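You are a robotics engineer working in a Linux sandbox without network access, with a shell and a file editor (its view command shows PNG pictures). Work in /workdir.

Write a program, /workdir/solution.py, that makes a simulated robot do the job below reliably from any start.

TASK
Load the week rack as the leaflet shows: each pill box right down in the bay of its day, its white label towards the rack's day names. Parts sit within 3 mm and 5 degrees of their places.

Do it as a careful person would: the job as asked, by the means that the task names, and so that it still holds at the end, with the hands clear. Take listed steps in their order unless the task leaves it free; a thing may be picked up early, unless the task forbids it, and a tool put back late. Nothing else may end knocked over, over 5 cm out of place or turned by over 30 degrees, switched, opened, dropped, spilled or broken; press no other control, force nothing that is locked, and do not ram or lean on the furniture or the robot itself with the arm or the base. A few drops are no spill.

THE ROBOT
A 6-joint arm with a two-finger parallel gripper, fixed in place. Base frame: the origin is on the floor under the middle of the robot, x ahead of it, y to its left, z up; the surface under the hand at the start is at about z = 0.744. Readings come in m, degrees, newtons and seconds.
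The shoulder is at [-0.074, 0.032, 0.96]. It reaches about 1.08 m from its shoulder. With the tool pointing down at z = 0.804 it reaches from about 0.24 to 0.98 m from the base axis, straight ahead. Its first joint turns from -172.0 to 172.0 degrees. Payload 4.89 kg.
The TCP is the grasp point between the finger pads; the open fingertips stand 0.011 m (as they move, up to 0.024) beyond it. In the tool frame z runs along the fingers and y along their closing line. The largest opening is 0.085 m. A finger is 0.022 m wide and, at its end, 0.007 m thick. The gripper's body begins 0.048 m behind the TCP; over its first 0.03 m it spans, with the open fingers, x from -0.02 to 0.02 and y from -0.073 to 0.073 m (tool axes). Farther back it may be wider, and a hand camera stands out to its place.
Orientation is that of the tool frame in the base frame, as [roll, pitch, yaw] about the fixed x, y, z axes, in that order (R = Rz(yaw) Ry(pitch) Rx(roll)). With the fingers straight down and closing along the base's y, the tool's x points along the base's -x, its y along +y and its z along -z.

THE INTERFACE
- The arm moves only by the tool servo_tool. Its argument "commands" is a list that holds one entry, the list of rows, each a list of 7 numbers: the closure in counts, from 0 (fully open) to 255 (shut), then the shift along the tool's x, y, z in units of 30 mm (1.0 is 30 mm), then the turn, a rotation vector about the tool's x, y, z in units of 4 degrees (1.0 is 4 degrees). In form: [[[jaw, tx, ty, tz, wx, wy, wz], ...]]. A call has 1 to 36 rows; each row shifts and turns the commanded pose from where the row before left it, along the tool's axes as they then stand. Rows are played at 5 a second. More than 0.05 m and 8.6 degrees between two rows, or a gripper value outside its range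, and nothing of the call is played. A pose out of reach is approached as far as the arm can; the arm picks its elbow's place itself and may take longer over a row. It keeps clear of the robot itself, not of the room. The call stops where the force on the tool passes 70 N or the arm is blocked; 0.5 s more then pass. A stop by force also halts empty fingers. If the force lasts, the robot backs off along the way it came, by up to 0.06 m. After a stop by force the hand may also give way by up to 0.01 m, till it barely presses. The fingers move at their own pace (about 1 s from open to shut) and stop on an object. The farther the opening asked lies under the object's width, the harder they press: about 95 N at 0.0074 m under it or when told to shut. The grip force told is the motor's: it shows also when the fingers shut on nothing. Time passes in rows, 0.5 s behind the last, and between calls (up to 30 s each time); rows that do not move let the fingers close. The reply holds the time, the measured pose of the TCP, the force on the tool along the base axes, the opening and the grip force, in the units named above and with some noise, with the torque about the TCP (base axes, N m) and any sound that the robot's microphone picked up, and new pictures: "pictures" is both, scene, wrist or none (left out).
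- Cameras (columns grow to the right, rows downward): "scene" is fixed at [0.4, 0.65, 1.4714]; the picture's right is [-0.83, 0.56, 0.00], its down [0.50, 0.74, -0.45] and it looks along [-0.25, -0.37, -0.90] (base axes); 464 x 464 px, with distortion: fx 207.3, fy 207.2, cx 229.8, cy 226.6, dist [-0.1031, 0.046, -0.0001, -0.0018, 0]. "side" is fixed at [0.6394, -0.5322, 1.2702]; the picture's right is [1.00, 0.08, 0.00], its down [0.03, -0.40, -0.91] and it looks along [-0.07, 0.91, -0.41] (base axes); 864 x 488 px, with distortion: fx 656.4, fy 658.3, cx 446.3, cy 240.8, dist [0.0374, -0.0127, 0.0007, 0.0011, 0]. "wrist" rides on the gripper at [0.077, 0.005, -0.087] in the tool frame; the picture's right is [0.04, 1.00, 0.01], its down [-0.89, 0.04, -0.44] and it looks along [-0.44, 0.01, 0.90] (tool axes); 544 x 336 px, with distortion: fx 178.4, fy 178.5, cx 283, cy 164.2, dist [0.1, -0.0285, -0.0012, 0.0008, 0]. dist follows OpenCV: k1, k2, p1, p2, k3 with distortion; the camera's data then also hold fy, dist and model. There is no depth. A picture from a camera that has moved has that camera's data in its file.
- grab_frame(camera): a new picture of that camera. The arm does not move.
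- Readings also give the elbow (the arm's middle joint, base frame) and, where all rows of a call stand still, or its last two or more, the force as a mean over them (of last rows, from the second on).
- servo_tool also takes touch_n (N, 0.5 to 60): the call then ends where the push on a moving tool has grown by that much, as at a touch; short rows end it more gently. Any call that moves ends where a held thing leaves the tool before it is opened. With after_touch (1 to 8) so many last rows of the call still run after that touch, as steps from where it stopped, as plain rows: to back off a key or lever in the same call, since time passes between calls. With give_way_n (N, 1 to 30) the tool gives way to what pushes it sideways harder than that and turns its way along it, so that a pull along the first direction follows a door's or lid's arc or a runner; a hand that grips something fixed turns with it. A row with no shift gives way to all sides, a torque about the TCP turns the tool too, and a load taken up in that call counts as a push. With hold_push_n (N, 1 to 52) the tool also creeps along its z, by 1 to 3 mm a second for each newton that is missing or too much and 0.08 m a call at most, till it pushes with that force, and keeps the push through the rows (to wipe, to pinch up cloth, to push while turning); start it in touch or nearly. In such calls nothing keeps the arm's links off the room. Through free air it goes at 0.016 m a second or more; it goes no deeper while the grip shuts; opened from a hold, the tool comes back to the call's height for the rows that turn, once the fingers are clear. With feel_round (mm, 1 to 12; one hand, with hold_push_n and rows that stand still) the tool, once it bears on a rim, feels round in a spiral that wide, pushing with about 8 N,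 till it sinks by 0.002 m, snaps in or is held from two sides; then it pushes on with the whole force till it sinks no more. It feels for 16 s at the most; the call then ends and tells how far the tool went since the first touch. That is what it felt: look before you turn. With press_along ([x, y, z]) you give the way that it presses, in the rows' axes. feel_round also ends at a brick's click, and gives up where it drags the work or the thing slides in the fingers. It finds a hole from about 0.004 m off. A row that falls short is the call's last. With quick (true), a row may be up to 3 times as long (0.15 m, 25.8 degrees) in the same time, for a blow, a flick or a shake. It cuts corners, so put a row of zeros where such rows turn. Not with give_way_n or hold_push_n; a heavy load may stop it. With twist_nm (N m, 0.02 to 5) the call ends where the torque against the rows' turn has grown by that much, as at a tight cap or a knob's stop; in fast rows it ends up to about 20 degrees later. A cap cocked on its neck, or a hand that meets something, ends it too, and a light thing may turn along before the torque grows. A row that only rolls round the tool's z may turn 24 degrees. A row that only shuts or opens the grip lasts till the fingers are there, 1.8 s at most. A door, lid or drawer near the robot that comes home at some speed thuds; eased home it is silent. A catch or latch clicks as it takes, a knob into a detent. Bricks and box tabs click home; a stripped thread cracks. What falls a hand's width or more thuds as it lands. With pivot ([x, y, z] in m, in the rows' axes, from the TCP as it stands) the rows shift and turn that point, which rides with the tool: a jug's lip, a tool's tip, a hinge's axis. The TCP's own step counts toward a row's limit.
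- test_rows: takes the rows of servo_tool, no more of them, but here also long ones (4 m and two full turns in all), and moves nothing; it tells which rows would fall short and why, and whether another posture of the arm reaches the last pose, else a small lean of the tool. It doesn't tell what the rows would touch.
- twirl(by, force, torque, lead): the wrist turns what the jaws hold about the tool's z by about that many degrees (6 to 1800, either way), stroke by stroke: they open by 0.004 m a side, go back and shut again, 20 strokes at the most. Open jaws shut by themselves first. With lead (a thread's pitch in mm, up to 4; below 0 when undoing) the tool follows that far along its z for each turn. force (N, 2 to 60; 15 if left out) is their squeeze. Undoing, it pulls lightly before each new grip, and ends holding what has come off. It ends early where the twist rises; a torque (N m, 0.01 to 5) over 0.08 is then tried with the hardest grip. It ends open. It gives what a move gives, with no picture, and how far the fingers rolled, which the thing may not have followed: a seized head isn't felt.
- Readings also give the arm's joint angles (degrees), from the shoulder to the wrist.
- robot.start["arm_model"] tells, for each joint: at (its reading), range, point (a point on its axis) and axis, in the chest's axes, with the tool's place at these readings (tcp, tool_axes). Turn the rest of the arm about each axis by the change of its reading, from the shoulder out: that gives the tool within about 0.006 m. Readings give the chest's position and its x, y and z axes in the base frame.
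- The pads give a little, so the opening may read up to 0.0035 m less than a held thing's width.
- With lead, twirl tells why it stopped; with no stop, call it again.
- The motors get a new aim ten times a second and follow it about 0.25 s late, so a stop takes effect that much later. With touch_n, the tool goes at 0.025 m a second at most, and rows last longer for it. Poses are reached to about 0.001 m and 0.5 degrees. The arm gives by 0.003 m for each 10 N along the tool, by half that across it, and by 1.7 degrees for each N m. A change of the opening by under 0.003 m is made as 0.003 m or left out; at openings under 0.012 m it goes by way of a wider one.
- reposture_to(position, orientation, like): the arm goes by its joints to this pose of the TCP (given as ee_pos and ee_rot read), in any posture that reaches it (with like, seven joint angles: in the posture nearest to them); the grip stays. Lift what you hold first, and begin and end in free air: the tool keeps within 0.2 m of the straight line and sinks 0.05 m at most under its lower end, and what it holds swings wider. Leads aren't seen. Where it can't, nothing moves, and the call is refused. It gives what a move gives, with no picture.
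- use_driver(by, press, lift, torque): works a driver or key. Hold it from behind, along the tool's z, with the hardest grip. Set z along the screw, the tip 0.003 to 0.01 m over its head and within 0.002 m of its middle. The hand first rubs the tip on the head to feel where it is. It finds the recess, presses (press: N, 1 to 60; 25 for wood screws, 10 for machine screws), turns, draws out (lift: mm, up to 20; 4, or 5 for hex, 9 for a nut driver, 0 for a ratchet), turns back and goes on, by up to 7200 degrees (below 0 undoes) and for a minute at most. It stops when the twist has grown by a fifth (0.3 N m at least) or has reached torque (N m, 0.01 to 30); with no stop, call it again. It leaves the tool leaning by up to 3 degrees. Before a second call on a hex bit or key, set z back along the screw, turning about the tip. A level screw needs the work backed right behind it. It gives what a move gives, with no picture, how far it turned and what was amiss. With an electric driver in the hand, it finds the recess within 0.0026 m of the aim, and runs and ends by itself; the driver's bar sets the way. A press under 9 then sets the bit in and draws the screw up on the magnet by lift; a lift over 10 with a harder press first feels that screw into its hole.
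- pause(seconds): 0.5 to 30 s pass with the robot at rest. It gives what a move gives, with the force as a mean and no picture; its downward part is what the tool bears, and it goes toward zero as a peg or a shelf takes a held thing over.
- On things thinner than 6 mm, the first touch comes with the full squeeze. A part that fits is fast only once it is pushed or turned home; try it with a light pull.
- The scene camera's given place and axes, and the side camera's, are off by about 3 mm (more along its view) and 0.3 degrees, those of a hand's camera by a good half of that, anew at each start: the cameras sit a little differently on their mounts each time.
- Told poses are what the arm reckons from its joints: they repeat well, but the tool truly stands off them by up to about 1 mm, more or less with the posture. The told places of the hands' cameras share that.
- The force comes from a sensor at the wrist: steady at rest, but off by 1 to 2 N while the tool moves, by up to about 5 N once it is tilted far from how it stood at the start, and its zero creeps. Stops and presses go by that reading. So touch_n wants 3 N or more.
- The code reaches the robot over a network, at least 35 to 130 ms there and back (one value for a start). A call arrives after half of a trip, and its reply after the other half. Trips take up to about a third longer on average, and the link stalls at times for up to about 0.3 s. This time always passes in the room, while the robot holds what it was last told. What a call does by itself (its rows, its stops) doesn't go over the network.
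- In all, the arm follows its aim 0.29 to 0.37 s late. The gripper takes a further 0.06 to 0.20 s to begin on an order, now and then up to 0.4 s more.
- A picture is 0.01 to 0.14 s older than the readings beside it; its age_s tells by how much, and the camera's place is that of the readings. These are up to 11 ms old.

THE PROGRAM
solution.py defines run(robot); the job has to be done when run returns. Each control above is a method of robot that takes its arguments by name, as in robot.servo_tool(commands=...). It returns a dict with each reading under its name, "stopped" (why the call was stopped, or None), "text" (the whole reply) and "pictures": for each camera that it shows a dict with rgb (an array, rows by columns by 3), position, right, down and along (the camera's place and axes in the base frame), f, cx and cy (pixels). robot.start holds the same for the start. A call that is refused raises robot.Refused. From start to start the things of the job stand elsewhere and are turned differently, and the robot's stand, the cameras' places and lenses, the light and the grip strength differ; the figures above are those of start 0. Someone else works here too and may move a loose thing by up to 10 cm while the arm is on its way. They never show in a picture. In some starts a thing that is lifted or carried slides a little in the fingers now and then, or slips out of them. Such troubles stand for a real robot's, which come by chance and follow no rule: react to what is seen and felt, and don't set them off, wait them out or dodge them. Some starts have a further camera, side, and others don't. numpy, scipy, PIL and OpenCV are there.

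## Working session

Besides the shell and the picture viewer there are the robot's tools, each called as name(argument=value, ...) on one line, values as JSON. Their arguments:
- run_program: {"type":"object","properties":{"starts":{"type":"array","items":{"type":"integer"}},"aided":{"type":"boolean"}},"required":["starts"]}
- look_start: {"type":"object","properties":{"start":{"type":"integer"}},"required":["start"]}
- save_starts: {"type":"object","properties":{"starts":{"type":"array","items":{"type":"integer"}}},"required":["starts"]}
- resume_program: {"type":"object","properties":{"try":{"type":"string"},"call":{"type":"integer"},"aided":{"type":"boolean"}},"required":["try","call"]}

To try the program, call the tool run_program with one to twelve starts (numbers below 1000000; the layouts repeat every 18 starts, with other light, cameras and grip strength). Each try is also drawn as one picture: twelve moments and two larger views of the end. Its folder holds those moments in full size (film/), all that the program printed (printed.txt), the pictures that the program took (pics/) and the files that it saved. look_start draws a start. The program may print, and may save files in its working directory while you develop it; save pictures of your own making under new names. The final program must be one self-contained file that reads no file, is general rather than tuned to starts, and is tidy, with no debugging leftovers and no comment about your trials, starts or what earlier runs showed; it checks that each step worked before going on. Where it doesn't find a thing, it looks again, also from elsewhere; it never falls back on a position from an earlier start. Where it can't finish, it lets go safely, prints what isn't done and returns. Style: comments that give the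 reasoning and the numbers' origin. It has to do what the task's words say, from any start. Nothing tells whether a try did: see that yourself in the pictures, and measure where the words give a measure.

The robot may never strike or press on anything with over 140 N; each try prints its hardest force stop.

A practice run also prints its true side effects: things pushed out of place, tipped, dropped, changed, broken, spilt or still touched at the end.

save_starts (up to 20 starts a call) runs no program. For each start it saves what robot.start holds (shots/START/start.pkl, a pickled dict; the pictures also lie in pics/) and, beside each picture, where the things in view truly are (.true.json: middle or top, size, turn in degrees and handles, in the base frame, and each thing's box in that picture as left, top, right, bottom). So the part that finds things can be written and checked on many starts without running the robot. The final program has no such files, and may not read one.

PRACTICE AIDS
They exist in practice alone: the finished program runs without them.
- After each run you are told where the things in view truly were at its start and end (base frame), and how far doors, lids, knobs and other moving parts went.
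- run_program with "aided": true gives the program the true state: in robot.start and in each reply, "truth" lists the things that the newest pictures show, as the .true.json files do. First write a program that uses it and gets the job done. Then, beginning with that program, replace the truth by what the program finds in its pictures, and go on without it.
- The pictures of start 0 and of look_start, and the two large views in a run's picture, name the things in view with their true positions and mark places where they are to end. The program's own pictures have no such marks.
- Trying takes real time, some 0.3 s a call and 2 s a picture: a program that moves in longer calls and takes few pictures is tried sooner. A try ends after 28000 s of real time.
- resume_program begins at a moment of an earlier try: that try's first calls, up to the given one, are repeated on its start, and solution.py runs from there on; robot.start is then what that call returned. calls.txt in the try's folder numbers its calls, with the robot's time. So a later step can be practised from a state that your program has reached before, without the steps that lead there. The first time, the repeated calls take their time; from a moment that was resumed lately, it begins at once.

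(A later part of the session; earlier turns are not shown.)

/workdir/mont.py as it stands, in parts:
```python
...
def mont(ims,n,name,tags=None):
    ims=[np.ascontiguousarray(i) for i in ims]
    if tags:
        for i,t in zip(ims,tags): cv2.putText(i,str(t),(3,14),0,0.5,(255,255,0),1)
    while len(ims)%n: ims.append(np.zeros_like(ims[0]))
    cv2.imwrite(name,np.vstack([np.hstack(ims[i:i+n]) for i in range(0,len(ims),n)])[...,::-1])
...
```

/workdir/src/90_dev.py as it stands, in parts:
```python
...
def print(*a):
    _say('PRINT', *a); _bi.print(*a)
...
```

```bash
cd /workdir; sed -n 288,304p src/40_job.py; ls runs/007_start13; cut -c1-220 runs/007_start13/dev.txt | head -120
```

```text
        """Upright tools, with the camera towards the robot, are preferred."""
        return lean_of(tool) ** 2 + .01 * self.arm.roll(tool) ** 2

    def resting_poses(self, day, near):
        """Poses for a box on the nearest roomy, bare spot in easy reach: upright, and flat."""
        scene, half = self.scene, self.scene.box_half
        points, room = scene.table.points[scene.table.bare], scene.table.room()[scene.table.bare]
        for solid in scene.solids(day):
            room = np.minimum(room, solid.distance(points) - .04)
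        radius = np.linalg.norm((points - self.arm.base)[:, :2], axis=1)
        cost = (np.linalg.norm((points - near)[:, :2], axis=1) + 20 * np.maximum(.08 - room, 0)
                + 5 * np.maximum(np.abs(radius - .62) - .12, 0))
        spot = points[cost.argmin()]
        return ([Pose(spot + UP * half[2], axes, half) for axes in STANDING],
                [Pose(spot + UP * half[0], axes @ turn([0, side * np.pi / 2, 0]), half)
                 for axes in STANDING for side in (-1, 1)])

calls.txt
dev.txt
film
film.png
log.pkl
pics
printed.txt
solution.py
[6] fit_rack -> (<494.4 674.3 764.8|0.0 0.0 -106.5>, 0.9330, []) 
[6] fit_rack -> (<500.0 668.6 768.0|0.0 0.0 -112.5>, 0.2768, []) 
[6] fit_rack -> (<514.1 646.3 759.3|0.0 0.0 -131.5>, 0.1384, []) 
[6] fit_rack -> (<478.5 663.7 757.4|0.0 0.0 -120.7>, 0.1741, []) 
[6] fit_rack -> (<519.0 666.0 761.4|0.0 0.0 -123.0>, 0.1562, []) 
[15] fit_rack -> (<495.9 674.8 764.6|0.0 0.0 -106.4>, 0.9539, [ 0.0001  0.0012 -0.0019 -0.0018 -0.0035 -0.0044]) 
[15] find_leaflet -> (<720.7 910.7 873.7|-20.0 0.0 -40.2>) 
[15] spot 0 -> () (12, Found(<808.7 527.6 777.1|0.0 0.0 -169.7> ov0.87 ed0.86 lb0.50))
[15] spot 1 -> () (24, Found(<667.7 497.2 777.4|0.0 0.0 -79.7> ov0.58 ed0.96 lb0.95))
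[15] spot 2 -> () (12, Found(<414.6 885.1 784.1|0.0 0.0 54.0> ov0.81 ed0.90 lb0.65))
[15] spot 3 -> () (12, Found(<203.9 895.1 779.9|0.0 0.0 102.4> ov0.92 ed0.85 lb0.45))
[15] spot 4 -> () (12, Found(<344.8 812.9 782.4|0.0 0.0 60.2> ov0.82 ed0.86 lb0.60))
[15] spot 5 -> () (12, Found(<758.1 578.8 772.0|0.0 0.0 -162.7> ov0.80 ed0.86 lb0.50))
[15] spot 6 -> ([0.2491 0.9921 0.7808]) (12, Found(<249.5 999.3 779.4|0.0 0.0 -179.4> ov0.88 ed0.76 lb0.25))
[15] choose_grip 0 -> (<807.6 527.4 801.0|180.0 6.0 -169.7>, 0.0490, 0.0670) 
[17] refit 0 -> True (1, Found(<800.3 523.6 782.0|0.0 0.0 -170.5> ov0.87 ed0.97 lb0.95))
[17] refit 1 -> False (0, None)
[17] refit 5 -> True (13, Found(<744.0 573.3 781.4|0.0 0.0 -159.8> ov0.85 ed0.57 lb1.00))
[17] spot 6 -> () (0, None)
[17] choose_grip 0 -> (<799.2 523.4 805.9|-180.0 6.0 -170.5>, 0.0490, 0.0670) 
[21] choose_target 0 -> (<534.0 758.6 786.7|0.0 0.0 -106.4>, True) 
[23] measure_held 0 -> True ((1, Found(<534.6 758.8 866.7|-0.1 0.9 -107.1> ov0.93 ed0.76 lb0.87)), <2.6 -0.1 22.2|-179.6 5.5 0.3>)
[23] fit_rack -> (<496.3 674.8 765.0|0.0 0.0 -106.3>, 0.9730, []) 
[23] choose_target 0 -> (<534.3 758.6 787.0|0.0 0.0 -106.3>, True) 
[26] measure_held 0 -> True ((1, Found(<533.4 758.8 816.7|-0.2 -0.4 -106.3> ov0.94 ed0.75 lb0.80)), <3.1 0.2 21.7|-179.7 5.7 0.6>)
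[26] fit_rack -> (<496.0 674.8 764.9|0.0 0.0 -106.4>, 0.9921, []) 
[27] STOP {'touch_n': 5.0} stopped in row 6: the force on the tool changed by as much as was aske [0.5348, 0.7593, 0.8252] 0.0488 17.1 []
[28] STOP {'hold_push_n': 10.0, 'feel_round': 3.0}  [0.5401, 0.7607, 0.8138] 0.0488 16.6 []
[29] STOP {'touch_n': 5.0} stopped in row 4: the force on the tool changed by as much as was aske [0.538, 0.7599, 0.8137] 0.0488 17.1 []
[31] measure_held 0 -> True ((28, Found(<537.9 759.4 802.9|-0.4 12.1 -106.8> ov0.83 ed0.61 lb0.60)), <1.3 -0.1 15.0|179.6 -6.1 0.7>)
[31] fit_rack -> (<498.8 675.2 767.7|0.0 0.0 -106.8>, 0.9426, []) 
[32] STOP {'touch_n': 5.0} stopped in row 9: the force on the tool changed by as much as was aske [0.5387, 0.7609, 0.8155] 0.0488 16.3 []
[33] STOP {'hold_push_n': 10.0, 'feel_round': 3.0}  [0.5368, 0.7574, 0.8102] 0.0488 16.9 []
[34] STOP {'touch_n': 5.0} stopped in row 5: the force on the tool changed by as much as was aske [0.5361, 0.7588, 0.8114] 0.0488 16.6 []
[36] measure_held 0 -> True ((28, Found(<535.5 755.1 793.3|0.6 -2.3 -105.8> ov0.86 ed0.63 lb0.94)), <1.4 -0.0 23.2|-179.5 -3.0 0.1>)
[36] fit_rack -> (<499.7 675.4 767.7|0.0 0.0 -105.3>, 0.5760, []) 
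[36] fit_rack -> (<498.1 670.0 767.8|0.0 0.0 -105.5>, 0.9141, []) 
[36] fit_rack -> (<498.1 670.0 767.8|0.0 0.0 -105.5>, 0.9141, []) 
[36] fit_rack -> (<476.8 665.3 762.7|0.0 0.0 -135.6>, 0.1603, []) 
[37] insert 0 -> None <0.0 -0.6 0.7|-0.2 -0.9 -0.0>
[40] refit 0 -> True (1, Found(<535.0 754.5 790.5|-0.0 -0.0 -105.1> ov0.94 ed0.92 lb0.95))
[40] choose_grip 1 -> (<667.7 497.2 801.4|180.0 0.0 -79.7>, 0.0490, 0.0670) 
[42] refit 1 -> True (1, Found(<660.1 495.5 781.9|0.0 0.0 -80.2> ov0.92 ed1.00 lb1.00))
[42] refit 5 -> False (13, Found(<744.0 573.5 781.9|0.0 0.0 -160.4> ov0.51 ed0.80 lb0.00))
[42] spot 6 -> () (0, None)
[42] choose_grip 1 -> (<660.1 495.5 805.9|180.0 0.0 -80.2>, 0.0490, 0.0670) 
[46] choose_target 1 -> (<526.8 725.1 789.8|0.0 0.0 -105.5>, True) 
[48] measure_held 1 -> True ((1, Found(<527.6 724.9 868.7|0.5 0.0 -105.5> ov0.89 ed0.94 lb0.94)), <0.5 -0.1 22.9|-179.5 -0.0 0.0>)
[48] fit_rack -> (<498.2 671.4 764.8|0.0 0.0 -105.7>, 0.9724, []) 
[48] choose_target 1 -> (<527.0 726.4 786.9|0.0 0.0 -105.7>, True) 
[51] measure_held 1 -> True ((1, Found(<526.6 726.7 816.9|0.3 -0.2 -105.6> ov0.89 ed0.89 lb0.94)), <1.0 0.0 23.0|-179.2 0.2 0.1>)
[51] fit_rack -> (<498.0 671.2 764.9|0.0 0.0 -105.6>, 0.9716, []) 
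[52] STOP {'touch_n': 5.0} stopped in row 6: the force on the tool changed by as much as was aske [0.5271, 0.7271, 0.8265] 0.0488 17.1 []
[53] STOP {'hold_push_n': 10.0, 'feel_round': 3.0} stopped in row 5: it sank and bears again, or is held from two sides;  [0.5224, 0.7258, 0.8166] 0.0488 16.7 []
[54] STOP {'touch_n': 5.0} stopped in row 3: the force on the tool changed by as much as was aske [0.5238, 0.7261, 0.8174] 0.0488 16.4 []
[56] measure_held 1 -> True ((28, Found(<522.3 726.0 797.8|-0.1 1.9 -105.6> ov0.84 ed0.72 lb1.00)), <0.7 0.1 22.6|-179.1 -1.2 1.1>)
[56] fit_rack -> (<493.8 670.7 766.4|0.0 0.0 -104.7>, 0.9615, []) 
[57] STOP {'touch_n': 5.0} stopped in row 11: the force on the tool changed by as much as was ask [0.5221, 0.728, 0.8188] 0.0488 16.7 []
[58] STOP {'hold_push_n': 10.0, 'feel_round': 3.0}  [0.5197, 0.7233, 0.8099] 0.0488 16.9 []
[58] insert 1 -> None <4.5 -1.4 -1.1|0.7 -0.3 -1.4>
[61] refit 1 -> True (13, Found(<519.4 722.3 788.0|0.0 -0.0 -105.9> ov0.55 ed0.88 lb1.00))
[61] choose_grip 1 -> (<519.4 722.3 812.0|-180.0 0.0 -105.9>, 0.0490, 0.0670) 
[63] refit 1 -> True (13, Found(<519.3 722.2 788.3|0.0 0.0 -105.9> ov0.52 ed0.90 lb1.00))
[63] spot 6 -> ([0.2539 0.9938 0.7808]) (12, Found(<247.1 998.9 780.4|0.0 0.0 178.2> ov0.73 ed1.00 lb0.00))
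[63] choose_grip 1 -> (<519.3 722.2 812.3|-180.0 0.0 -105.9>, 0.0490, 0.0670) 
[67] choose_target 1 -> (<521.7 726.1 788.4|0.0 0.0 -104.7>, True) 
[69] measure_held 1 -> True ((28, Found(<522.4 727.6 867.6|0.5 14.1 -104.0> ov0.79 ed0.66 lb0.44)), <-1.2 -0.2 21.5|-179.5 -14.1 -1.1>)
[69] fit_rack -> (<493.6 669.7 768.2|0.0 0.0 -105.6>, 0.1141, []) 
[69] fit_rack -> (<492.1 674.2 777.2|0.0 0.0 -104.0>, 0.2303, []) 
[69] fit_rack -> (<483.9 665.4 767.4|0.0 0.0 -112.7>, 0.1462, []) 
[69] fit_rack -> (<485.6 640.8 764.8|0.0 0.0 -134.5>, 0.1325, []) 
[69] fit_rack -> (<466.4 653.3 767.0|0.0 0.0 -147.2>, 0.1075, []) 
[69] fit_rack -> (<459.0 681.4 761.8|0.0 0.0 -101.4>, 0.1405, []) 
[69] fit_rack -> (<484.8 686.6 771.0|0.0 0.0 -115.8>, 0.1154, []) 
[71] fit_rack -> (<494.1 670.9 765.6|0.0 0.0 -104.8>, 0.1033, []) 
[71] fit_rack -> (<497.2 671.0 757.6|0.0 0.0 -104.4>, 0.1033, []) 
[71] fit_rack -> (<439.0 642.0 758.8|0.0 0.0 -136.0>, 0.1160, []) 
[71] fit_rack -> (<428.7 666.9 762.8|0.0 0.0 -160.6>, 0.1117, []) 
[71] fit_rack -> (<426.1 616.1 766.9|0.0 0.0 -170.8>, 0.1163, []) 
[71] fit_rack -> (<447.0 677.8 761.4|0.0 0.0 -141.1>, 0.1368, []) 
[71] fit_rack -> (<419.3 636.1 760.8|0.0 0.0 -151.9>, 0.1092, []) 
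[73] fit_rack -> (<494.0 671.2 765.5|0.0 0.0 -104.6>, 0.1157, []) 
[73] fit_rack -> (<493.4 670.8 770.0|0.0 0.0 -104.6>, 0.1065, []) 
[73] fit_rack -> (<439.9 734.5 772.6|0.0 0.0 96.0>, 0.1117, []) 
[73] fit_rack -> (<463.7 723.1 772.4|0.0 0.0 133.9>, 0.1105, []) 
[73] fit_rack -> (<486.4 731.2 758.8|0.0 0.0 110.2>, 0.1408, []) 
[73] fit_rack -> (<424.5 751.3 766.7|0.0 0.0 82.7>, 0.1341, []) 
[73] fit_rack -> (<501.2 714.5 768.5|0.0 0.0 128.2>, 0.1476, []) 
[75] fit_rack -> (<494.0 670.4 768.4|0.0 0.0 -104.7>, 0.1121, []) 
[75] fit_rack -> (<494.3 671.6 770.7|0.0 0.0 -105.5>, 0.1315, []) 
[75] fit_rack -> (<523.9 616.0 778.9|0.0 0.0 -45.3>, 0.1118, []) 
[75] fit_rack -> (<497.0 606.0 761.4|0.0 0.0 -67.3>, 0.1068, []) 
[75] fit_rack -> (<544.1 604.7 763.7|0.0 0.0 -77.1>, 0.1229, []) 
[75] fit_rack -> (<402.0 1362.4 764.4|0.0 0.0 -173.8>, 0.1774, []) 
[75] fit_rack -> (<488.2 629.5 768.7|0.0 0.0 -53.3>, 0.1185, []) 
[77] fit_rack -> (<494.5 670.0 764.0|0.0 0.0 -104.3>, 0.0880, []) 
[77] fit_rack -> (<494.9 670.0 763.5|0.0 0.0 -104.7>, 0.1080, []) 
[77] fit_rack -> (<414.8 642.5 781.8|0.0 0.0 -137.9>, 0.1269, []) 
[77] fit_rack -> (<430.9 693.2 768.0|0.0 0.0 -144.4>, 0.1784, []) 
[77] fit_rack -> (<385.8 626.5 767.0|0.0 0.0 -170.3>, 0.1122, []) 
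[77] fit_rack -> (<408.6 691.4 769.3|0.0 0.0 -168.7>, 0.1483, []) 
[77] fit_rack -> (<361.7 615.0 758.4|0.0 0.0 176.4>, 0.1316, []) 
[77] PRINT Tuesday's box: the rack is no longer to be seen
[77] choose_target 1 -> (<320.0 675.0 778.3|0.0 0.0 -120.0>, False) 
[79] measure_held 1 -> True ((28, Found(<318.8 673.6 865.1|-0.2 0.6 -121.1> ov0.88 ed0.72 lb0.53)), <-1.1 -0.5 22.0|-179.7 -14.7 -0.1>)
[79] choose_target 1 -> (<130.0 735.0 778.3|0.0 0.0 -105.0>, False) 
[81] measure_held 1 -> True ((28, Found(<128.7 731.6 862.9|-0.3 -14.3 -104.6> ov0.84 ed0.65 lb0.55)), <0.8 -0.5 25.7|-179.8 -0.1 0.0>)
[81] choose_target 1 -> (<521.7 726.1 788.4|0.0 0.0 -104.7>, True) 
[83] measure_held 1 -> True ((28, Found(<521.5 726.2 865.7|-0.2 0.7 -104.8> ov0.89 ed0.74 lb0.85)), <0.4 -0.3 25.9|179.9 -1.1 0.2>)
[83] fit_rack -> (<494.5 670.4 769.0|0.0 0.0 -103.2>, 0.1371, []) 
[83] fit_rack -> (<494.7 671.9 779.7|0.0 0.0 -101.5>, 0.1170, []) 
[83] fit_rack -> (<491.0 674.6 772.6|0.0 0.0 -114.3>, 0.1065, []) 
[83] fit_rack -> (<483.7 657.3 760.6|0.0 0.0 -126.0>, 0.1503, []) 
[83] fit_rack -> (<463.1 693.9 763.4|0.0 0.0 -101.1>, 0.1875, []) 
[83] fit_rack -> (<467.8 649.5 768.9|0.0 0.0 -162.3>, 0.0990, []) 
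[85] fit_rack -> (<495.3 670.5 766.6|0.0 0.0 -105.3>, 0.0909, []) 
[85] fit_rack -> (<493.1 670.8 767.3|0.0 0.0 -107.9>, 0.0769, []) 
[85] fit_rack -> (<449.4 649.0 772.6|0.0 0.0 -133.7>, 0.1368, []) 
[85] fit_rack -> (<439.4 670.9 766.7|0.0 0.0 -162.9>, 0.1429, []) 
[85] fit_rack -> (<435.5 623.6 767.3|0.0 0.0 -172.8>, 0.1684, []) 
```

View /workdir/runs/007_start13/film.png

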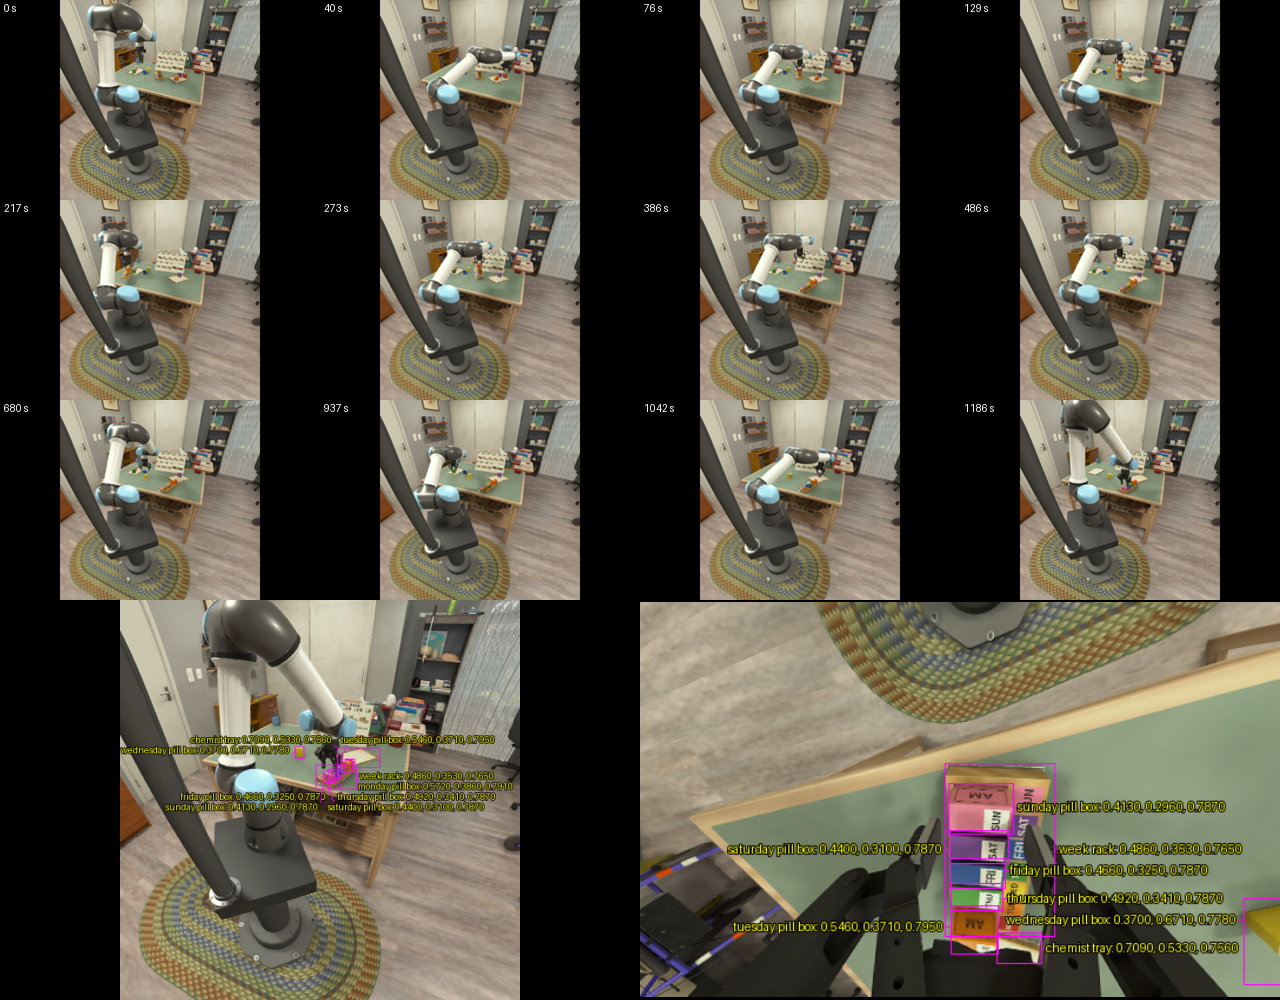

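```bash
cd /workdir; cat mont.py; cat > lg.py <<'E'
import pickle, sys, numpy as np
from mont import mont
def load(run): return pickle.load(open(f'runs/{run}/log.pkl','rb'))
if __name__=='__main__':
    st,L=load(sys.argv[1]); a,b=int(sys.argv[2]),int(sys.argv[3])
    ims=[];tags=[]
    for i,(n,k,r) in enumerate(L,1):
        if a<=i<=b:
            if n=='grab_frame':
                ims.append(list(r['pictures'].values())[0]['rgb']);tags.append(str(i))
            else: print(i,n,len(k.get('commands',[[]])[0]),{x:y for x,y in k.items() if x!='commands'},r['time_s'],r['ee_pos'],r['ee_rot'],r['ft_force'],r['ft_torque'],r['finger_gap'],r['finger_force'],(r['stopped'] or '')[:30])
    if ims: mont(ims[:12],3,'pics/m.png',tags[:12])
E
python3 lg.py 007_start13 17 77
```

```text
import pickle,sys,cv2,numpy as np
def mont(ims,n,name,tags=None):
    ims=[np.ascontiguousarray(i) for i in ims]
    if tags:
        for i,t in zip(ims,tags): cv2.putText(i,str(t),(3,14),0,0.5,(255,255,0),1)
    while len(ims)%n: ims.append(np.zeros_like(ims[0]))
    cv2.imwrite(name,np.vstack([np.hstack(ims[i:i+n]) for i in range(0,len(ims),n)])[...,::-1])
if __name__=='__main__':
    L=pickle.load(open(sys.argv[1],'rb'))
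    mont([l['reply']['pictures']['wrist']['rgb'].copy() for l in L],3,'pics/m.png',[l['tag'] for l in L])
18 servo_tool 4 {} 42.7 [0.7993, 0.5242, 0.8455] [-180.0, 6.1, -170.5] [0.1, 0.1, 0.1] [-0.03, 0.01, -0.02] 0.0672 0.1 
19 servo_tool 9 {'touch_n': 5.0} 45.3 [0.7993, 0.5237, 0.8058] [-180.0, 6.2, -170.5] [-0.2, 0.0, -0.4] [0.01, -0.02, 0.0] 0.0672 0.0 
20 servo_tool 3 {} 47.2 [0.7993, 0.5238, 0.8059] [-180.0, 6.2, -170.5] [0.1, -0.1, -0.3] [0.02, 0.02, 0.02] 0.0488 16.8 
21 servo_tool 4 {} 48.8 [0.7992, 0.5237, 0.8365] [-180.0, 6.2, -170.5] [-0.5, -0.1, -0.5] [0.0, -0.06, -0.02] 0.0488 17.5 
22 servo_tool 14 {} 52.3 [0.5347, 0.7588, 0.889] [179.6, 6.4, -106.8] [-0.4, -0.3, -1.1] [0.03, -0.04, -0.02] 0.0488 17.3 
24 servo_tool 4 {} 54.0 [0.5357, 0.7585, 0.8871] [179.6, 5.3, -106.2] [-0.6, -0.3, 0.0] [0.04, -0.07, -0.02] 0.0488 17.4 
25 servo_tool 11 {'touch_n': 5.0} 57.0 [0.534, 0.7597, 0.8386] [179.6, 5.3, -105.7] [-1.0, -0.7, 0.4] [0.08, -0.14, 0.01] 0.0488 17.0 
27 servo_tool 9 {'touch_n': 5.0} 58.9 [0.5348, 0.7593, 0.8252] [179.5, 5.7, -105.7] [0.1, 0.4, -4.5] [-0.04, 0.01, 0.01] 0.0488 17.1 stopped in row 6: the force on
28 servo_tool 5 {'hold_push_n': 10.0, 'feel_round': 3.0} 76.5 [0.5401, 0.7607, 0.8138] [-179.9, 5.9, -107.0] [-1.2, -0.4, 7.6] [0.07, -0.04, -0.11] 0.0488 16.6 
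29 servo_tool 7 {'touch_n': 5.0} 77.9 [0.538, 0.7599, 0.8137] [-179.9, 5.8, -106.4] [-1.5, 0.2, -0.5] [0.05, 0.0, -0.03] 0.0488 17.1 stopped in row 4: the force on
30 servo_tool 2 {} 79.1 [0.5377, 0.7591, 0.8179] [-179.9, 6.0, -106.1] [-0.9, 0.5, -5.4] [0.08, -0.11, -0.13] 0.0488 17.1 
32 servo_tool 11 {'touch_n': 5.0} 81.8 [0.5387, 0.7609, 0.8155] [-179.6, -4.4, -106.2] [0.1, 0.3, 0.6] [0.01, -0.06, 0.02] 0.0488 16.3 stopped in row 9: the force on
33 servo_tool 5 {'hold_push_n': 10.0, 'feel_round': 3.0} 99.2 [0.5368, 0.7574, 0.8102] [-179.8, -3.4, -105.8] [5.7, 3.0, 6.9] [0.41, -0.06, 0.14] 0.0488 16.9 
34 servo_tool 6 {'touch_n': 5.0} 100.7 [0.5361, 0.7588, 0.8114] [-179.8, -5.2, -105.7] [-0.2, 2.2, -4.1] [0.03, -0.17, -0.04] 0.0488 16.6 stopped in row 5: the force on
35 servo_tool 2 {} 101.8 [0.5364, 0.7585, 0.8163] [-179.9, -5.3, -105.7] [-1.7, -0.8, -6.1] [0.02, -0.08, -0.1] 0.0488 16.8 
37 servo_tool 13 {'touch_n': 5.0} 105.8 [0.5354, 0.7573, 0.8136] [179.3, -3.9, -105.4] [0.3, 2.5, -0.1] [-0.06, -0.1, -0.01] 0.0488 16.6 
38 servo_tool 3 {} 109.1 [0.5358, 0.7573, 0.8145] [179.3, -4.7, -105.4] [-0.2, -0.7, 0.1] [0.06, 0.01, 0.01] 0.058 0.0 
39 servo_tool 4 {} 110.7 [0.5349, 0.755, 0.8539] [179.4, -3.2, -105.4] [-0.2, -0.4, 0.0] [0.03, -0.02, -0.01] 0.058 0.0 
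41 servo_tool 11 {} 115.5 [0.6681, 0.4972, 0.8571] [-179.7, -0.3, -79.6] [0.5, 0.1, 0.5] [-0.06, 0.07, -0.02] 0.0848 0.1 
43 servo_tool 4 {} 119.1 [0.6606, 0.4954, 0.8483] [179.9, 0.0, -80.1] [-0.8, -0.1, 1.1] [0.0, -0.1, 0.01] 0.0668 0.1 
44 servo_tool 10 {'touch_n': 5.0} 121.8 [0.6605, 0.4956, 0.8061] [179.9, 0.0, -80.1] [-0.1, -0.3, 0.6] [0.01, -0.01, 0.0] 0.0668 0.0 
45 servo_tool 3 {} 124.3 [0.6606, 0.4956, 0.8062] [179.8, 0.0, -80.1] [0.3, -0.4, 0.6] [0.04, 0.05, 0.01] 0.0488 16.8 
46 servo_tool 4 {} 125.8 [0.6607, 0.4954, 0.8358] [179.8, -0.1, -80.1] [0.1, -0.4, 0.0] [0.04, 0.0, -0.02] 0.0488 16.8 
47 servo_tool 11 {} 128.8 [0.5276, 0.7254, 0.8916] [-180.0, 0.0, -105.5] [-0.4, -0.9, 0.4] [0.11, -0.06, -0.01] 0.0488 16.8 
49 servo_tool 4 {} 130.5 [0.5285, 0.727, 0.8863] [179.5, 0.0, -105.9] [0.0, -0.5, -0.3] [0.05, 0.0, -0.01] 0.0488 16.7 
50 servo_tool 11 {'touch_n': 5.0} 133.5 [0.5271, 0.7276, 0.8399] [179.5, 0.0, -105.5] [0.3, -0.5, 0.3] [0.07, 0.07, 0.01] 0.0488 16.8 
52 servo_tool 9 {'touch_n': 5.0} 135.3 [0.5271, 0.7271, 0.8265] [179.6, 0.4, -105.4] [0.6, 0.3, -5.4] [0.02, -0.01, 0.02] 0.0488 17.1 stopped in row 6: the force on
53 servo_tool 5 {'hold_push_n': 10.0, 'feel_round': 3.0} 149.0 [0.5224, 0.7258, 0.8166] [179.0, 1.5, -104.0] [-2.1, 0.7, 0.0] [0.0, -0.02, -0.14] 0.0488 16.7 stopped in row 5: it sank and 
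54 servo_tool 6 {'touch_n': 5.0} 150.1 [0.5238, 0.7261, 0.8174] [179.0, 1.1, -104.2] [1.9, 0.1, -0.9] [-0.02, 0.0, -0.07] 0.0488 16.4 stopped in row 3: the force on
55 servo_tool 2 {} 151.3 [0.5228, 0.7263, 0.8204] [179.1, 0.7, -104.5] [-0.2, 0.0, -5.4] [0.13, -0.08, -0.03] 0.0488 16.7 
57 servo_tool 12 {'touch_n': 5.0} 154.4 [0.5221, 0.728, 0.8188] [179.4, -1.2, -103.8] [1.0, 0.8, -2.5] [0.13, -0.07, -0.02] 0.0488 16.7 stopped in row 11: the force o
58 servo_tool 5 {'hold_push_n': 10.0, 'feel_round': 3.0} 172.0 [0.5197, 0.7233, 0.8099] [179.8, -1.5, -105.0] [6.6, 3.5, 6.8] [0.31, -0.3, -0.05] 0.0488 16.9 
59 servo_tool 3 {} 174.2 [0.5198, 0.7232, 0.81] [179.8, -1.5, -105.1] [-0.8, -0.4, 0.1] [0.04, -0.07, 0.01] 0.058 0.0 
60 servo_tool 4 {} 175.7 [0.5165, 0.7227, 0.8494] [179.2, -2.5, -105.6] [-0.3, -0.2, -0.3] [0.0, -0.03, 0.02] 0.058 0.1 
62 servo_tool 4 {} 178.3 [0.5196, 0.722, 0.8544] [179.9, 0.0, -105.6] [-0.6, -0.1, 0.1] [-0.01, -0.07, -0.02] 0.0852 0.1 
64 servo_tool 4 {} 181.5 [0.5194, 0.7222, 0.8462] [179.9, 0.0, -105.6] [-0.9, -0.4, 0.0] [0.05, -0.11, 0.0] 0.0672 0.1 
65 servo_tool 8 {'touch_n': 5.0} 183.9 [0.5194, 0.7221, 0.8121] [179.9, 0.0, -106.1] [0.0, -0.4, 0.1] [0.04, 0.01, 0.0] 0.0672 0.0 
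66 servo_tool 3 {} 185.8 [0.5195, 0.7221, 0.8123] [179.9, 0.1, -106.0] [0.2, -0.3, 0.2] [0.05, 0.07, 0.02] 0.0491 17.1 
67 servo_tool 4 {} 187.7 [0.5201, 0.7232, 0.8421] [179.8, 0.2, -106.1] [-1.2, -0.1, -8.8] [0.44, -0.46, -0.02] 0.0491 16.4 
68 servo_tool 5 {} 190.4 [0.5219, 0.7265, 0.8891] [-180.0, 0.0, -105.1] [0.0, -0.5, -8.7] [0.5, -0.27, -0.01] 0.0491 17.0 
70 servo_tool 6 {} 193.1 [0.5139, 0.7015, 0.9488] [-179.9, 0.1, -122.7] [0.2, -0.2, -9.0] [0.36, -0.37, -0.01] 0.0491 16.9 
72 servo_tool 17 {} 198.6 [0.5248, 0.6504, 0.9492] [-179.7, -0.1, 147.5] [-0.7, 0.1, -9.2] [-0.45, -0.44, 0.0] 0.0491 16.5 
74 servo_tool 30 {} 205.8 [0.4624, 0.6919, 0.9492] [179.9, 0.0, -33.3] [-0.3, -0.6, -8.5] [0.46, 0.27, -0.02] 0.0491 16.7 
76 servo_tool 17 {} 210.4 [0.5147, 0.7038, 1.0709] [-179.4, 0.3, -122.7] [-0.3, -0.4, -8.4] [0.35, -0.43, 0.0] 0.0491 16.7 
```

View /workdir/pics/m.png

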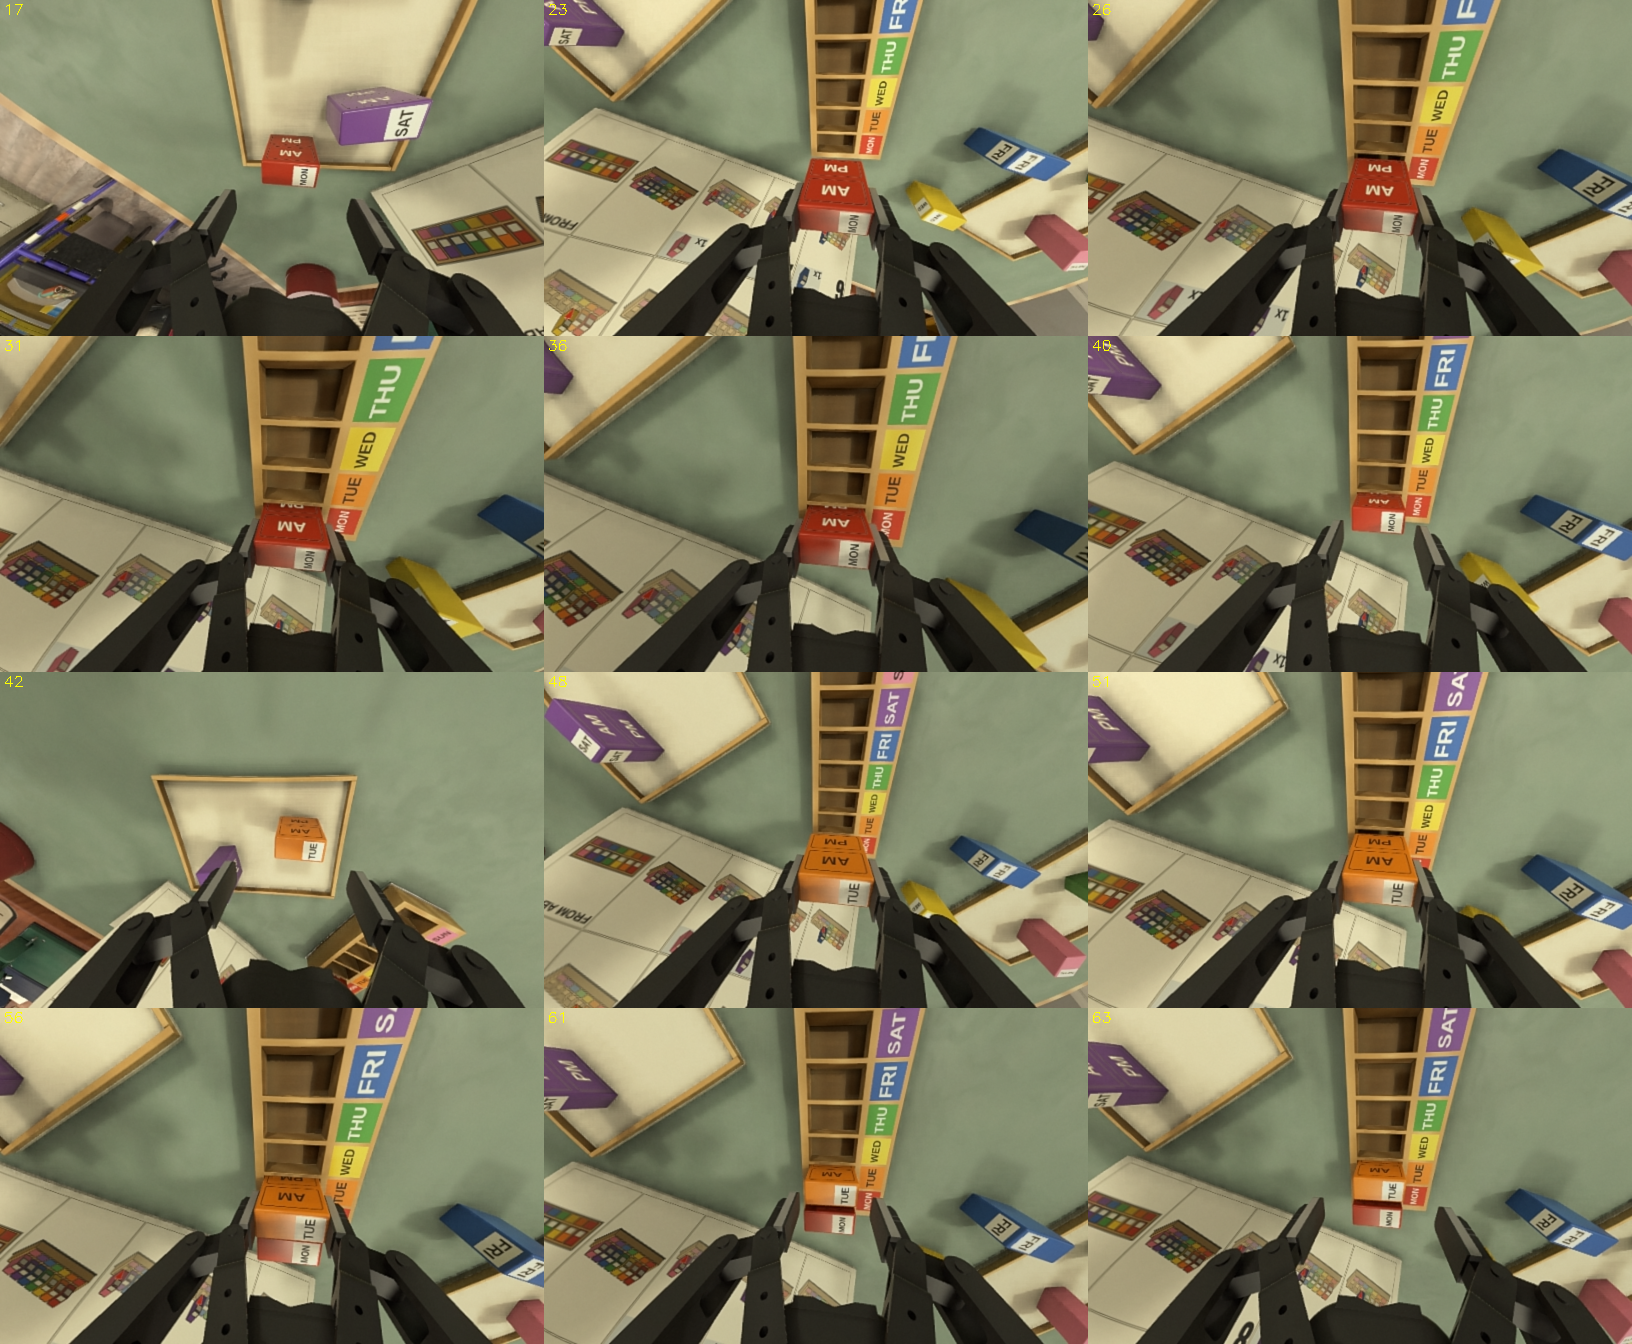

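```bash
cd /workdir; grep -E "STOP|insert|PRINT" runs/007_start13/dev.txt | sed 's/the force on the tool changed by as much as was ask//' | cut -c1-170 | tail -n +18; echo; grep -E "STOP|insert|PRINT" runs/007_start0/dev.txt | sed 's/the force on the tool changed by as much as was ask//' | cut -c1-170; python3 - <<'E'
from lg import load
st,L=load('007_start13')
for i in (27,28,33,53): print(L[i-1][2]['text'][:900]); print('--')
print(st.keys())
print(st['text'][:1500])
E
```

```text
[127] STOP {'touch_n': 5.0} stopped in row 16:  [0.5595, 0.3821, 0.821] 0.0488 16.9 []
[130] PRINT Tuesday's box: it does not show where it was put
[159] PRINT Tuesday's box: it is nowhere to be seen
[195] PRINT Tuesday's box: it is nowhere to be seen
[228] PRINT Tuesday's box: it is nowhere to be seen
[255] PRINT Tuesday's box: it is nowhere to be seen
[267] STOP {'touch_n': 5.0} stopped in row 20:  [0.3177, 0.6766, 0.8032] 0.0488 17.4 []
[286] STOP {'touch_n': 5.0} stopped in row 20:  [0.37, 0.6704, 0.8027] 0.0491 16.6 []
[299] STOP {'touch_n': 5.0} stopped in row 20:  [0.3703, 0.6705, 0.8031] 0.0491 16.5 []
[312] STOP {'touch_n': 5.0} stopped in row 20:  [0.3706, 0.6708, 0.8022] 0.0491 17.0 []
[325] STOP {'touch_n': 5.0} stopped in row 20:  [0.3702, 0.6704, 0.8025] 0.0491 17.3 []
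[338] STOP {'touch_n': 5.0} stopped in row 20:  [0.3707, 0.6704, 0.8032] 0.0491 16.5 []
[351] STOP {'touch_n': 5.0} stopped in row 20:  [0.3697, 0.6705, 0.8028] 0.0491 16.6 []
[364] STOP {'touch_n': 5.0} stopped in row 20:  [0.3705, 0.6697, 0.8027] 0.0491 16.6 []
[377] STOP {'touch_n': 5.0} stopped in row 20:  [0.3697, 0.6705, 0.8028] 0.0488 17.0 []
[390] STOP {'touch_n': 5.0} stopped in row 20:  [0.3697, 0.6708, 0.8023] 0.0488 16.7 []
[405] STOP {'touch_n': 5.0} stopped in row 6: e [0.5024, 0.3486, 0.8233] 0.0488 16.2 []
[406] STOP {'hold_push_n': 10.0, 'feel_round': 3.0} stopped in row 5: it sank and bears again, or is held from two sides;  [0.502, 0.349, 0.8093] 0.0488 17.1 []
[406] insert 3 -> None <-0.5 -0.3 -0.9|0.3 -0.1 -0.1>
[419] STOP {'touch_n': 5.0} stopped in row 20:  [0.2299, 0.7205, 0.8015] 0.0488 16.6 []
[437] STOP {'touch_n': 5.0} stopped in row 7: e [0.4751, 0.3326, 0.824] 0.0491 16.2 []
[438] STOP {'hold_push_n': 10.0, 'feel_round': 3.0} stopped in row 5: it sank and bears again, or is held from two sides;  [0.4747, 0.3328, 0.8103] 0.0491 16.8 []
[438] insert 4 -> None <0.3 -0.1 -0.1|0.2 0.7 0.1>
[453] STOP {'touch_n': 5.0} stopped in row 6: e [0.4483, 0.3169, 0.8266] 0.0488 16.8 []
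[454] STOP {'hold_push_n': 10.0, 'feel_round': 3.0} stopped in row 5: it sank and bears again, or is held from two sides;  [0.4488, 0.3177, 0.8105] 0.0488 16.7 []
[454] insert 5 -> None <-1.0 -0.4 -1.3|0.2 -0.8 -0.1>
[467] STOP {'touch_n': 5.0} stopped in row 20:  [0.201, 0.7091, 0.8056] 0.0256 17.2 []
[482] STOP {'touch_n': 5.0} stopped in row 6: e [0.4224, 0.302, 0.8284] 0.0488 17.1 []
[483] STOP {'hold_push_n': 10.0, 'feel_round': 3.0} stopped in row 5: it sank and bears again, or is held from two sides;  [0.4224, 0.3011, 0.8206] 0.0488 16.7 []
[484] STOP {'touch_n': 5.0} stopped in row 4: e [0.4224, 0.3015, 0.8285] 0.0488 16.9 []
[487] STOP {'touch_n': 5.0} stopped in row 7: e [0.4224, 0.3025, 0.828] 0.0488 17.1 []
[488] STOP {'hold_push_n': 10.0, 'feel_round': 3.0} stopped in row 5: it sank and bears again, or is held from two sides;  [0.4227, 0.3028, 0.821] 0.0488 16.3 []
[491] STOP {'touch_n': 5.0} stopped in row 6: e [0.4222, 0.3023, 0.8281] 0.0488 17.0 []
[492] STOP {'hold_push_n': 10.0, 'feel_round': 3.0} stopped in row 5: it sank and bears again, or is held from two sides;  [0.4214, 0.3004, 0.8165] 0.0488 16.7 []
[492] PRINT Sunday's box: it stays 0.0046 m proud of its seat
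[498] STOP {'touch_n': 5.0} stopped in row 6: e [0.4171, 0.2977, 0.829] 0.0488 17.2 []
[499] STOP {'hold_push_n': 10.0, 'feel_round': 3.0} stopped in row 5: it sank and bears again, or is held from two sides;  [0.4166, 0.2975, 0.8215] 0.0488 16.8 []
[500] STOP {'touch_n': 5.0} stopped in row 3: e [0.4167, 0.2978, 0.8281] 0.0488 17.4 []
[503] STOP {'touch_n': 5.0} stopped in row 7: e [0.4169, 0.2977, 0.8289] 0.0488 16.5 []
[504] STOP {'hold_push_n': 10.0, 'feel_round': 3.0}  [0.414, 0.2959, 0.8124] 0.0488 17.5 []
[504] insert 6 -> None <2.8 -0.1 0.3|0.2 -0.7 -0.0>
[507] PRINT [np.True_, False, np.False_, np.True_, np.True_, np.True_, np.True_]

[29] STOP {'touch_n': 5.0} stopped in row 9: e [0.6696, 0.4185, 0.8068] 0.0497 52.1 []
[29] insert 0 -> None <-0.3 -0.2 -0.8|0.2 0.1 0.2>
[44] STOP {'touch_n': 5.0} stopped in row 9: e [0.6436, 0.4019, 0.8063] 0.0497 54.0 []
[44] insert 1 -> None <0.0 -0.1 -0.1|-0.0 0.1 -0.0>
[59] STOP {'touch_n': 5.0} stopped in row 10:  [0.6167, 0.3852, 0.8076] 0.0497 52.5 []
[59] insert 2 -> None <-0.1 -0.2 0.5|-0.1 0.1 -0.1>
[74] STOP {'touch_n': 5.0} stopped in row 10:  [0.5918, 0.37, 0.8063] 0.0497 52.5 []
[74] insert 3 -> None <0.1 -0.3 -0.3|0.3 0.1 0.1>
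[89] STOP {'touch_n': 5.0} stopped in row 10:  [0.566, 0.3523, 0.8071] 0.0497 53.5 []
[89] insert 4 -> None <-0.1 0.3 1.0|-0.0 -0.2 0.0>
[106] STOP {'touch_n': 5.0} stopped in row 9: e [0.5401, 0.3362, 0.8064] 0.0497 45.3 []
[106] insert 5 -> None <-0.7 -0.1 0.3|0.1 -0.1 -0.1>
[121] STOP {'touch_n': 5.0} stopped in row 9: e [0.5136, 0.3197, 0.8068] 0.0497 45.1 []
[121] insert 6 -> None <-0.2 0.1 -0.5|0.0 -0.1 0.1>
[124] PRINT [np.True_, np.True_, np.True_, np.True_, np.True_, np.True_, np.True_]
time_s: 58.9
ee_pos: [0.5348, 0.7593, 0.8252]
ee_rot: [179.5, 5.7, -105.7]
ft_force: [0.1, 0.4, -4.5]
ft_torque: [-0.04, 0.01, 0.01]
finger_gap: 0.0488
finger_force: 17.1
joint angles: [48.6, 63.8, 0.0, 39.5, 108.3, 87.1, -25.6]
elbow: [0.3071, 0.291, 1.1481]
joints allow a turn about the tool's z of: [200.0, -150.0]
chest position: [0.0001, 0.0001, 0.9602]
chest axes: [[1.0, 0.0, -0.0001], [0.0, 1.0, -0.0001], [0.0001, 0.0001, 1.0]]
stopped in row 6: the force on the tool changed by as much as was asked; the commanded pose now lies on the row's line, as far along as the tool got
--
time_s: 76.5
ee_pos: [0.5401, 0.7607, 0.8138]
ee_rot: [-179.9, 5.9, -107.0]
ft_force: [-1.2, -0.4, 7.6]
mean force: [-1.36, -1.46, 7.24]
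ft_torque: [0.07, -0.04, -0.11]
finger_gap: 0.0488
finger_force: 16.6
joint angles: [48.5, 65.0, 0.0, 39.0, 109.4, 87.7, -24.4]
elbow: [0.31, 0.2931, 1.1402]
joints allow a turn about the tool's z of: [200.0, -150.0]
the tool went since the first touch: [0.0052, 0.0011, -0.0113]
chest position: [-0.0001, -0.0002, 0.9602]
chest axes: [[1.0, 0.0, 0.0002], [0.0, 1.0, 0.0002], [-0.0002, -0.0002, 1.0]]
--
time_s: 99.2
ee_pos: [0.5368, 0.7574, 0.8102]
ee_rot: [-179.8, -3.4, -105.8]
ft_force: [5.7, 3.0, 6.9]
mean force: [0.98, 0.72, 7.78]
ft_torque: [0.41, -0.06, 0.14]
finger_gap: 0.0488
finger_force: 16.9
joint angles: [49.6, 73.6, 0.0, 19.7, 90.3, 91.6, -24.5]
elbow: [0.3191, 0.3151, 1.0801]
out of reach, approached as far as the arm can: row 5 (row 5: joint 3 at its end (1 is at the shoulder); short by 0.0 m and 0.0 degrees)
joints allow a turn about the tool's z of: [200.0, -150.0]
the tool went since the first touch: [-0.0018, -0.0038, -0.0054]
chest position: [-0.0, -0.0001, 0.9602]
chest axes: [[1.0, 0.0, 0.0], [0.0, 1.0, 0.0001], [0.0, -0.0001, 1.0]]
--
time_s: 149.0
ee_pos: [0.5224, 0.7258, 0.8166]
ee_rot: [179.0, 1.5, -104.0]
ft_force: [-2.1, 0.7, 0.0]
mean force: [-0.06, -0.16, 7.27]
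ft_torque: [0.0, -0.02, -0.14]
finger_gap: 0.0488
finger_force: 16.7
joint angles: [48.1, 60.5, 0.0, 46.1, 107.5, 88.4, -27.9]
elbow: [0.302, 0.28, 1.169]
joints allow a turn about the tool's z of: [200.0, -140.0]
the tool went since the first touch: [-0.0047, -0.0014, -0.0103]
chest position: [-0.0, -0.0, 0.9602]
chest axes: [[1.0, -0.0001, 0.0], [0.0001, 1.0, 0.0], [0.0, 0.0, 1.0]]
stopped in row 5: it sank and bears again, or is held from two sides; the commanded pose is now the measured one
--
dict_keys(['stopped', 'text', 'time_s', 'ee_pos', 'ee_rot', 'ft_force', 'ft_torque', 'finger_gap', 'finger_force', 'joint angles', 'elbow', 'chest position', 'chest axes', 'truth', 'pictures', 'arm_model'])
time_s: 0.0
ee_pos: [0.2624, 0.5903, 0.9989]
ee_rot: [180.0, 0.0, -180.0]
ft_force: [0.0, 0.0, 0.0]
ft_torque: [0.0, 0.0, 0.0]
finger_gap: 0.0852
finger_force: 0.1
joint angles: [58.7, 18.8, 0.0, 89.2, 108.0, 90.0, 58.7]
elbow: [0.1249, 0.1211, 1.362]
chest position: [-0.0, -0.0, 0.9602]
chest axes: [[1.0, 0.0001, 0.0], [-0.0001, 1.0, 0.0], [0.0, 0.0, 1.0]]
```

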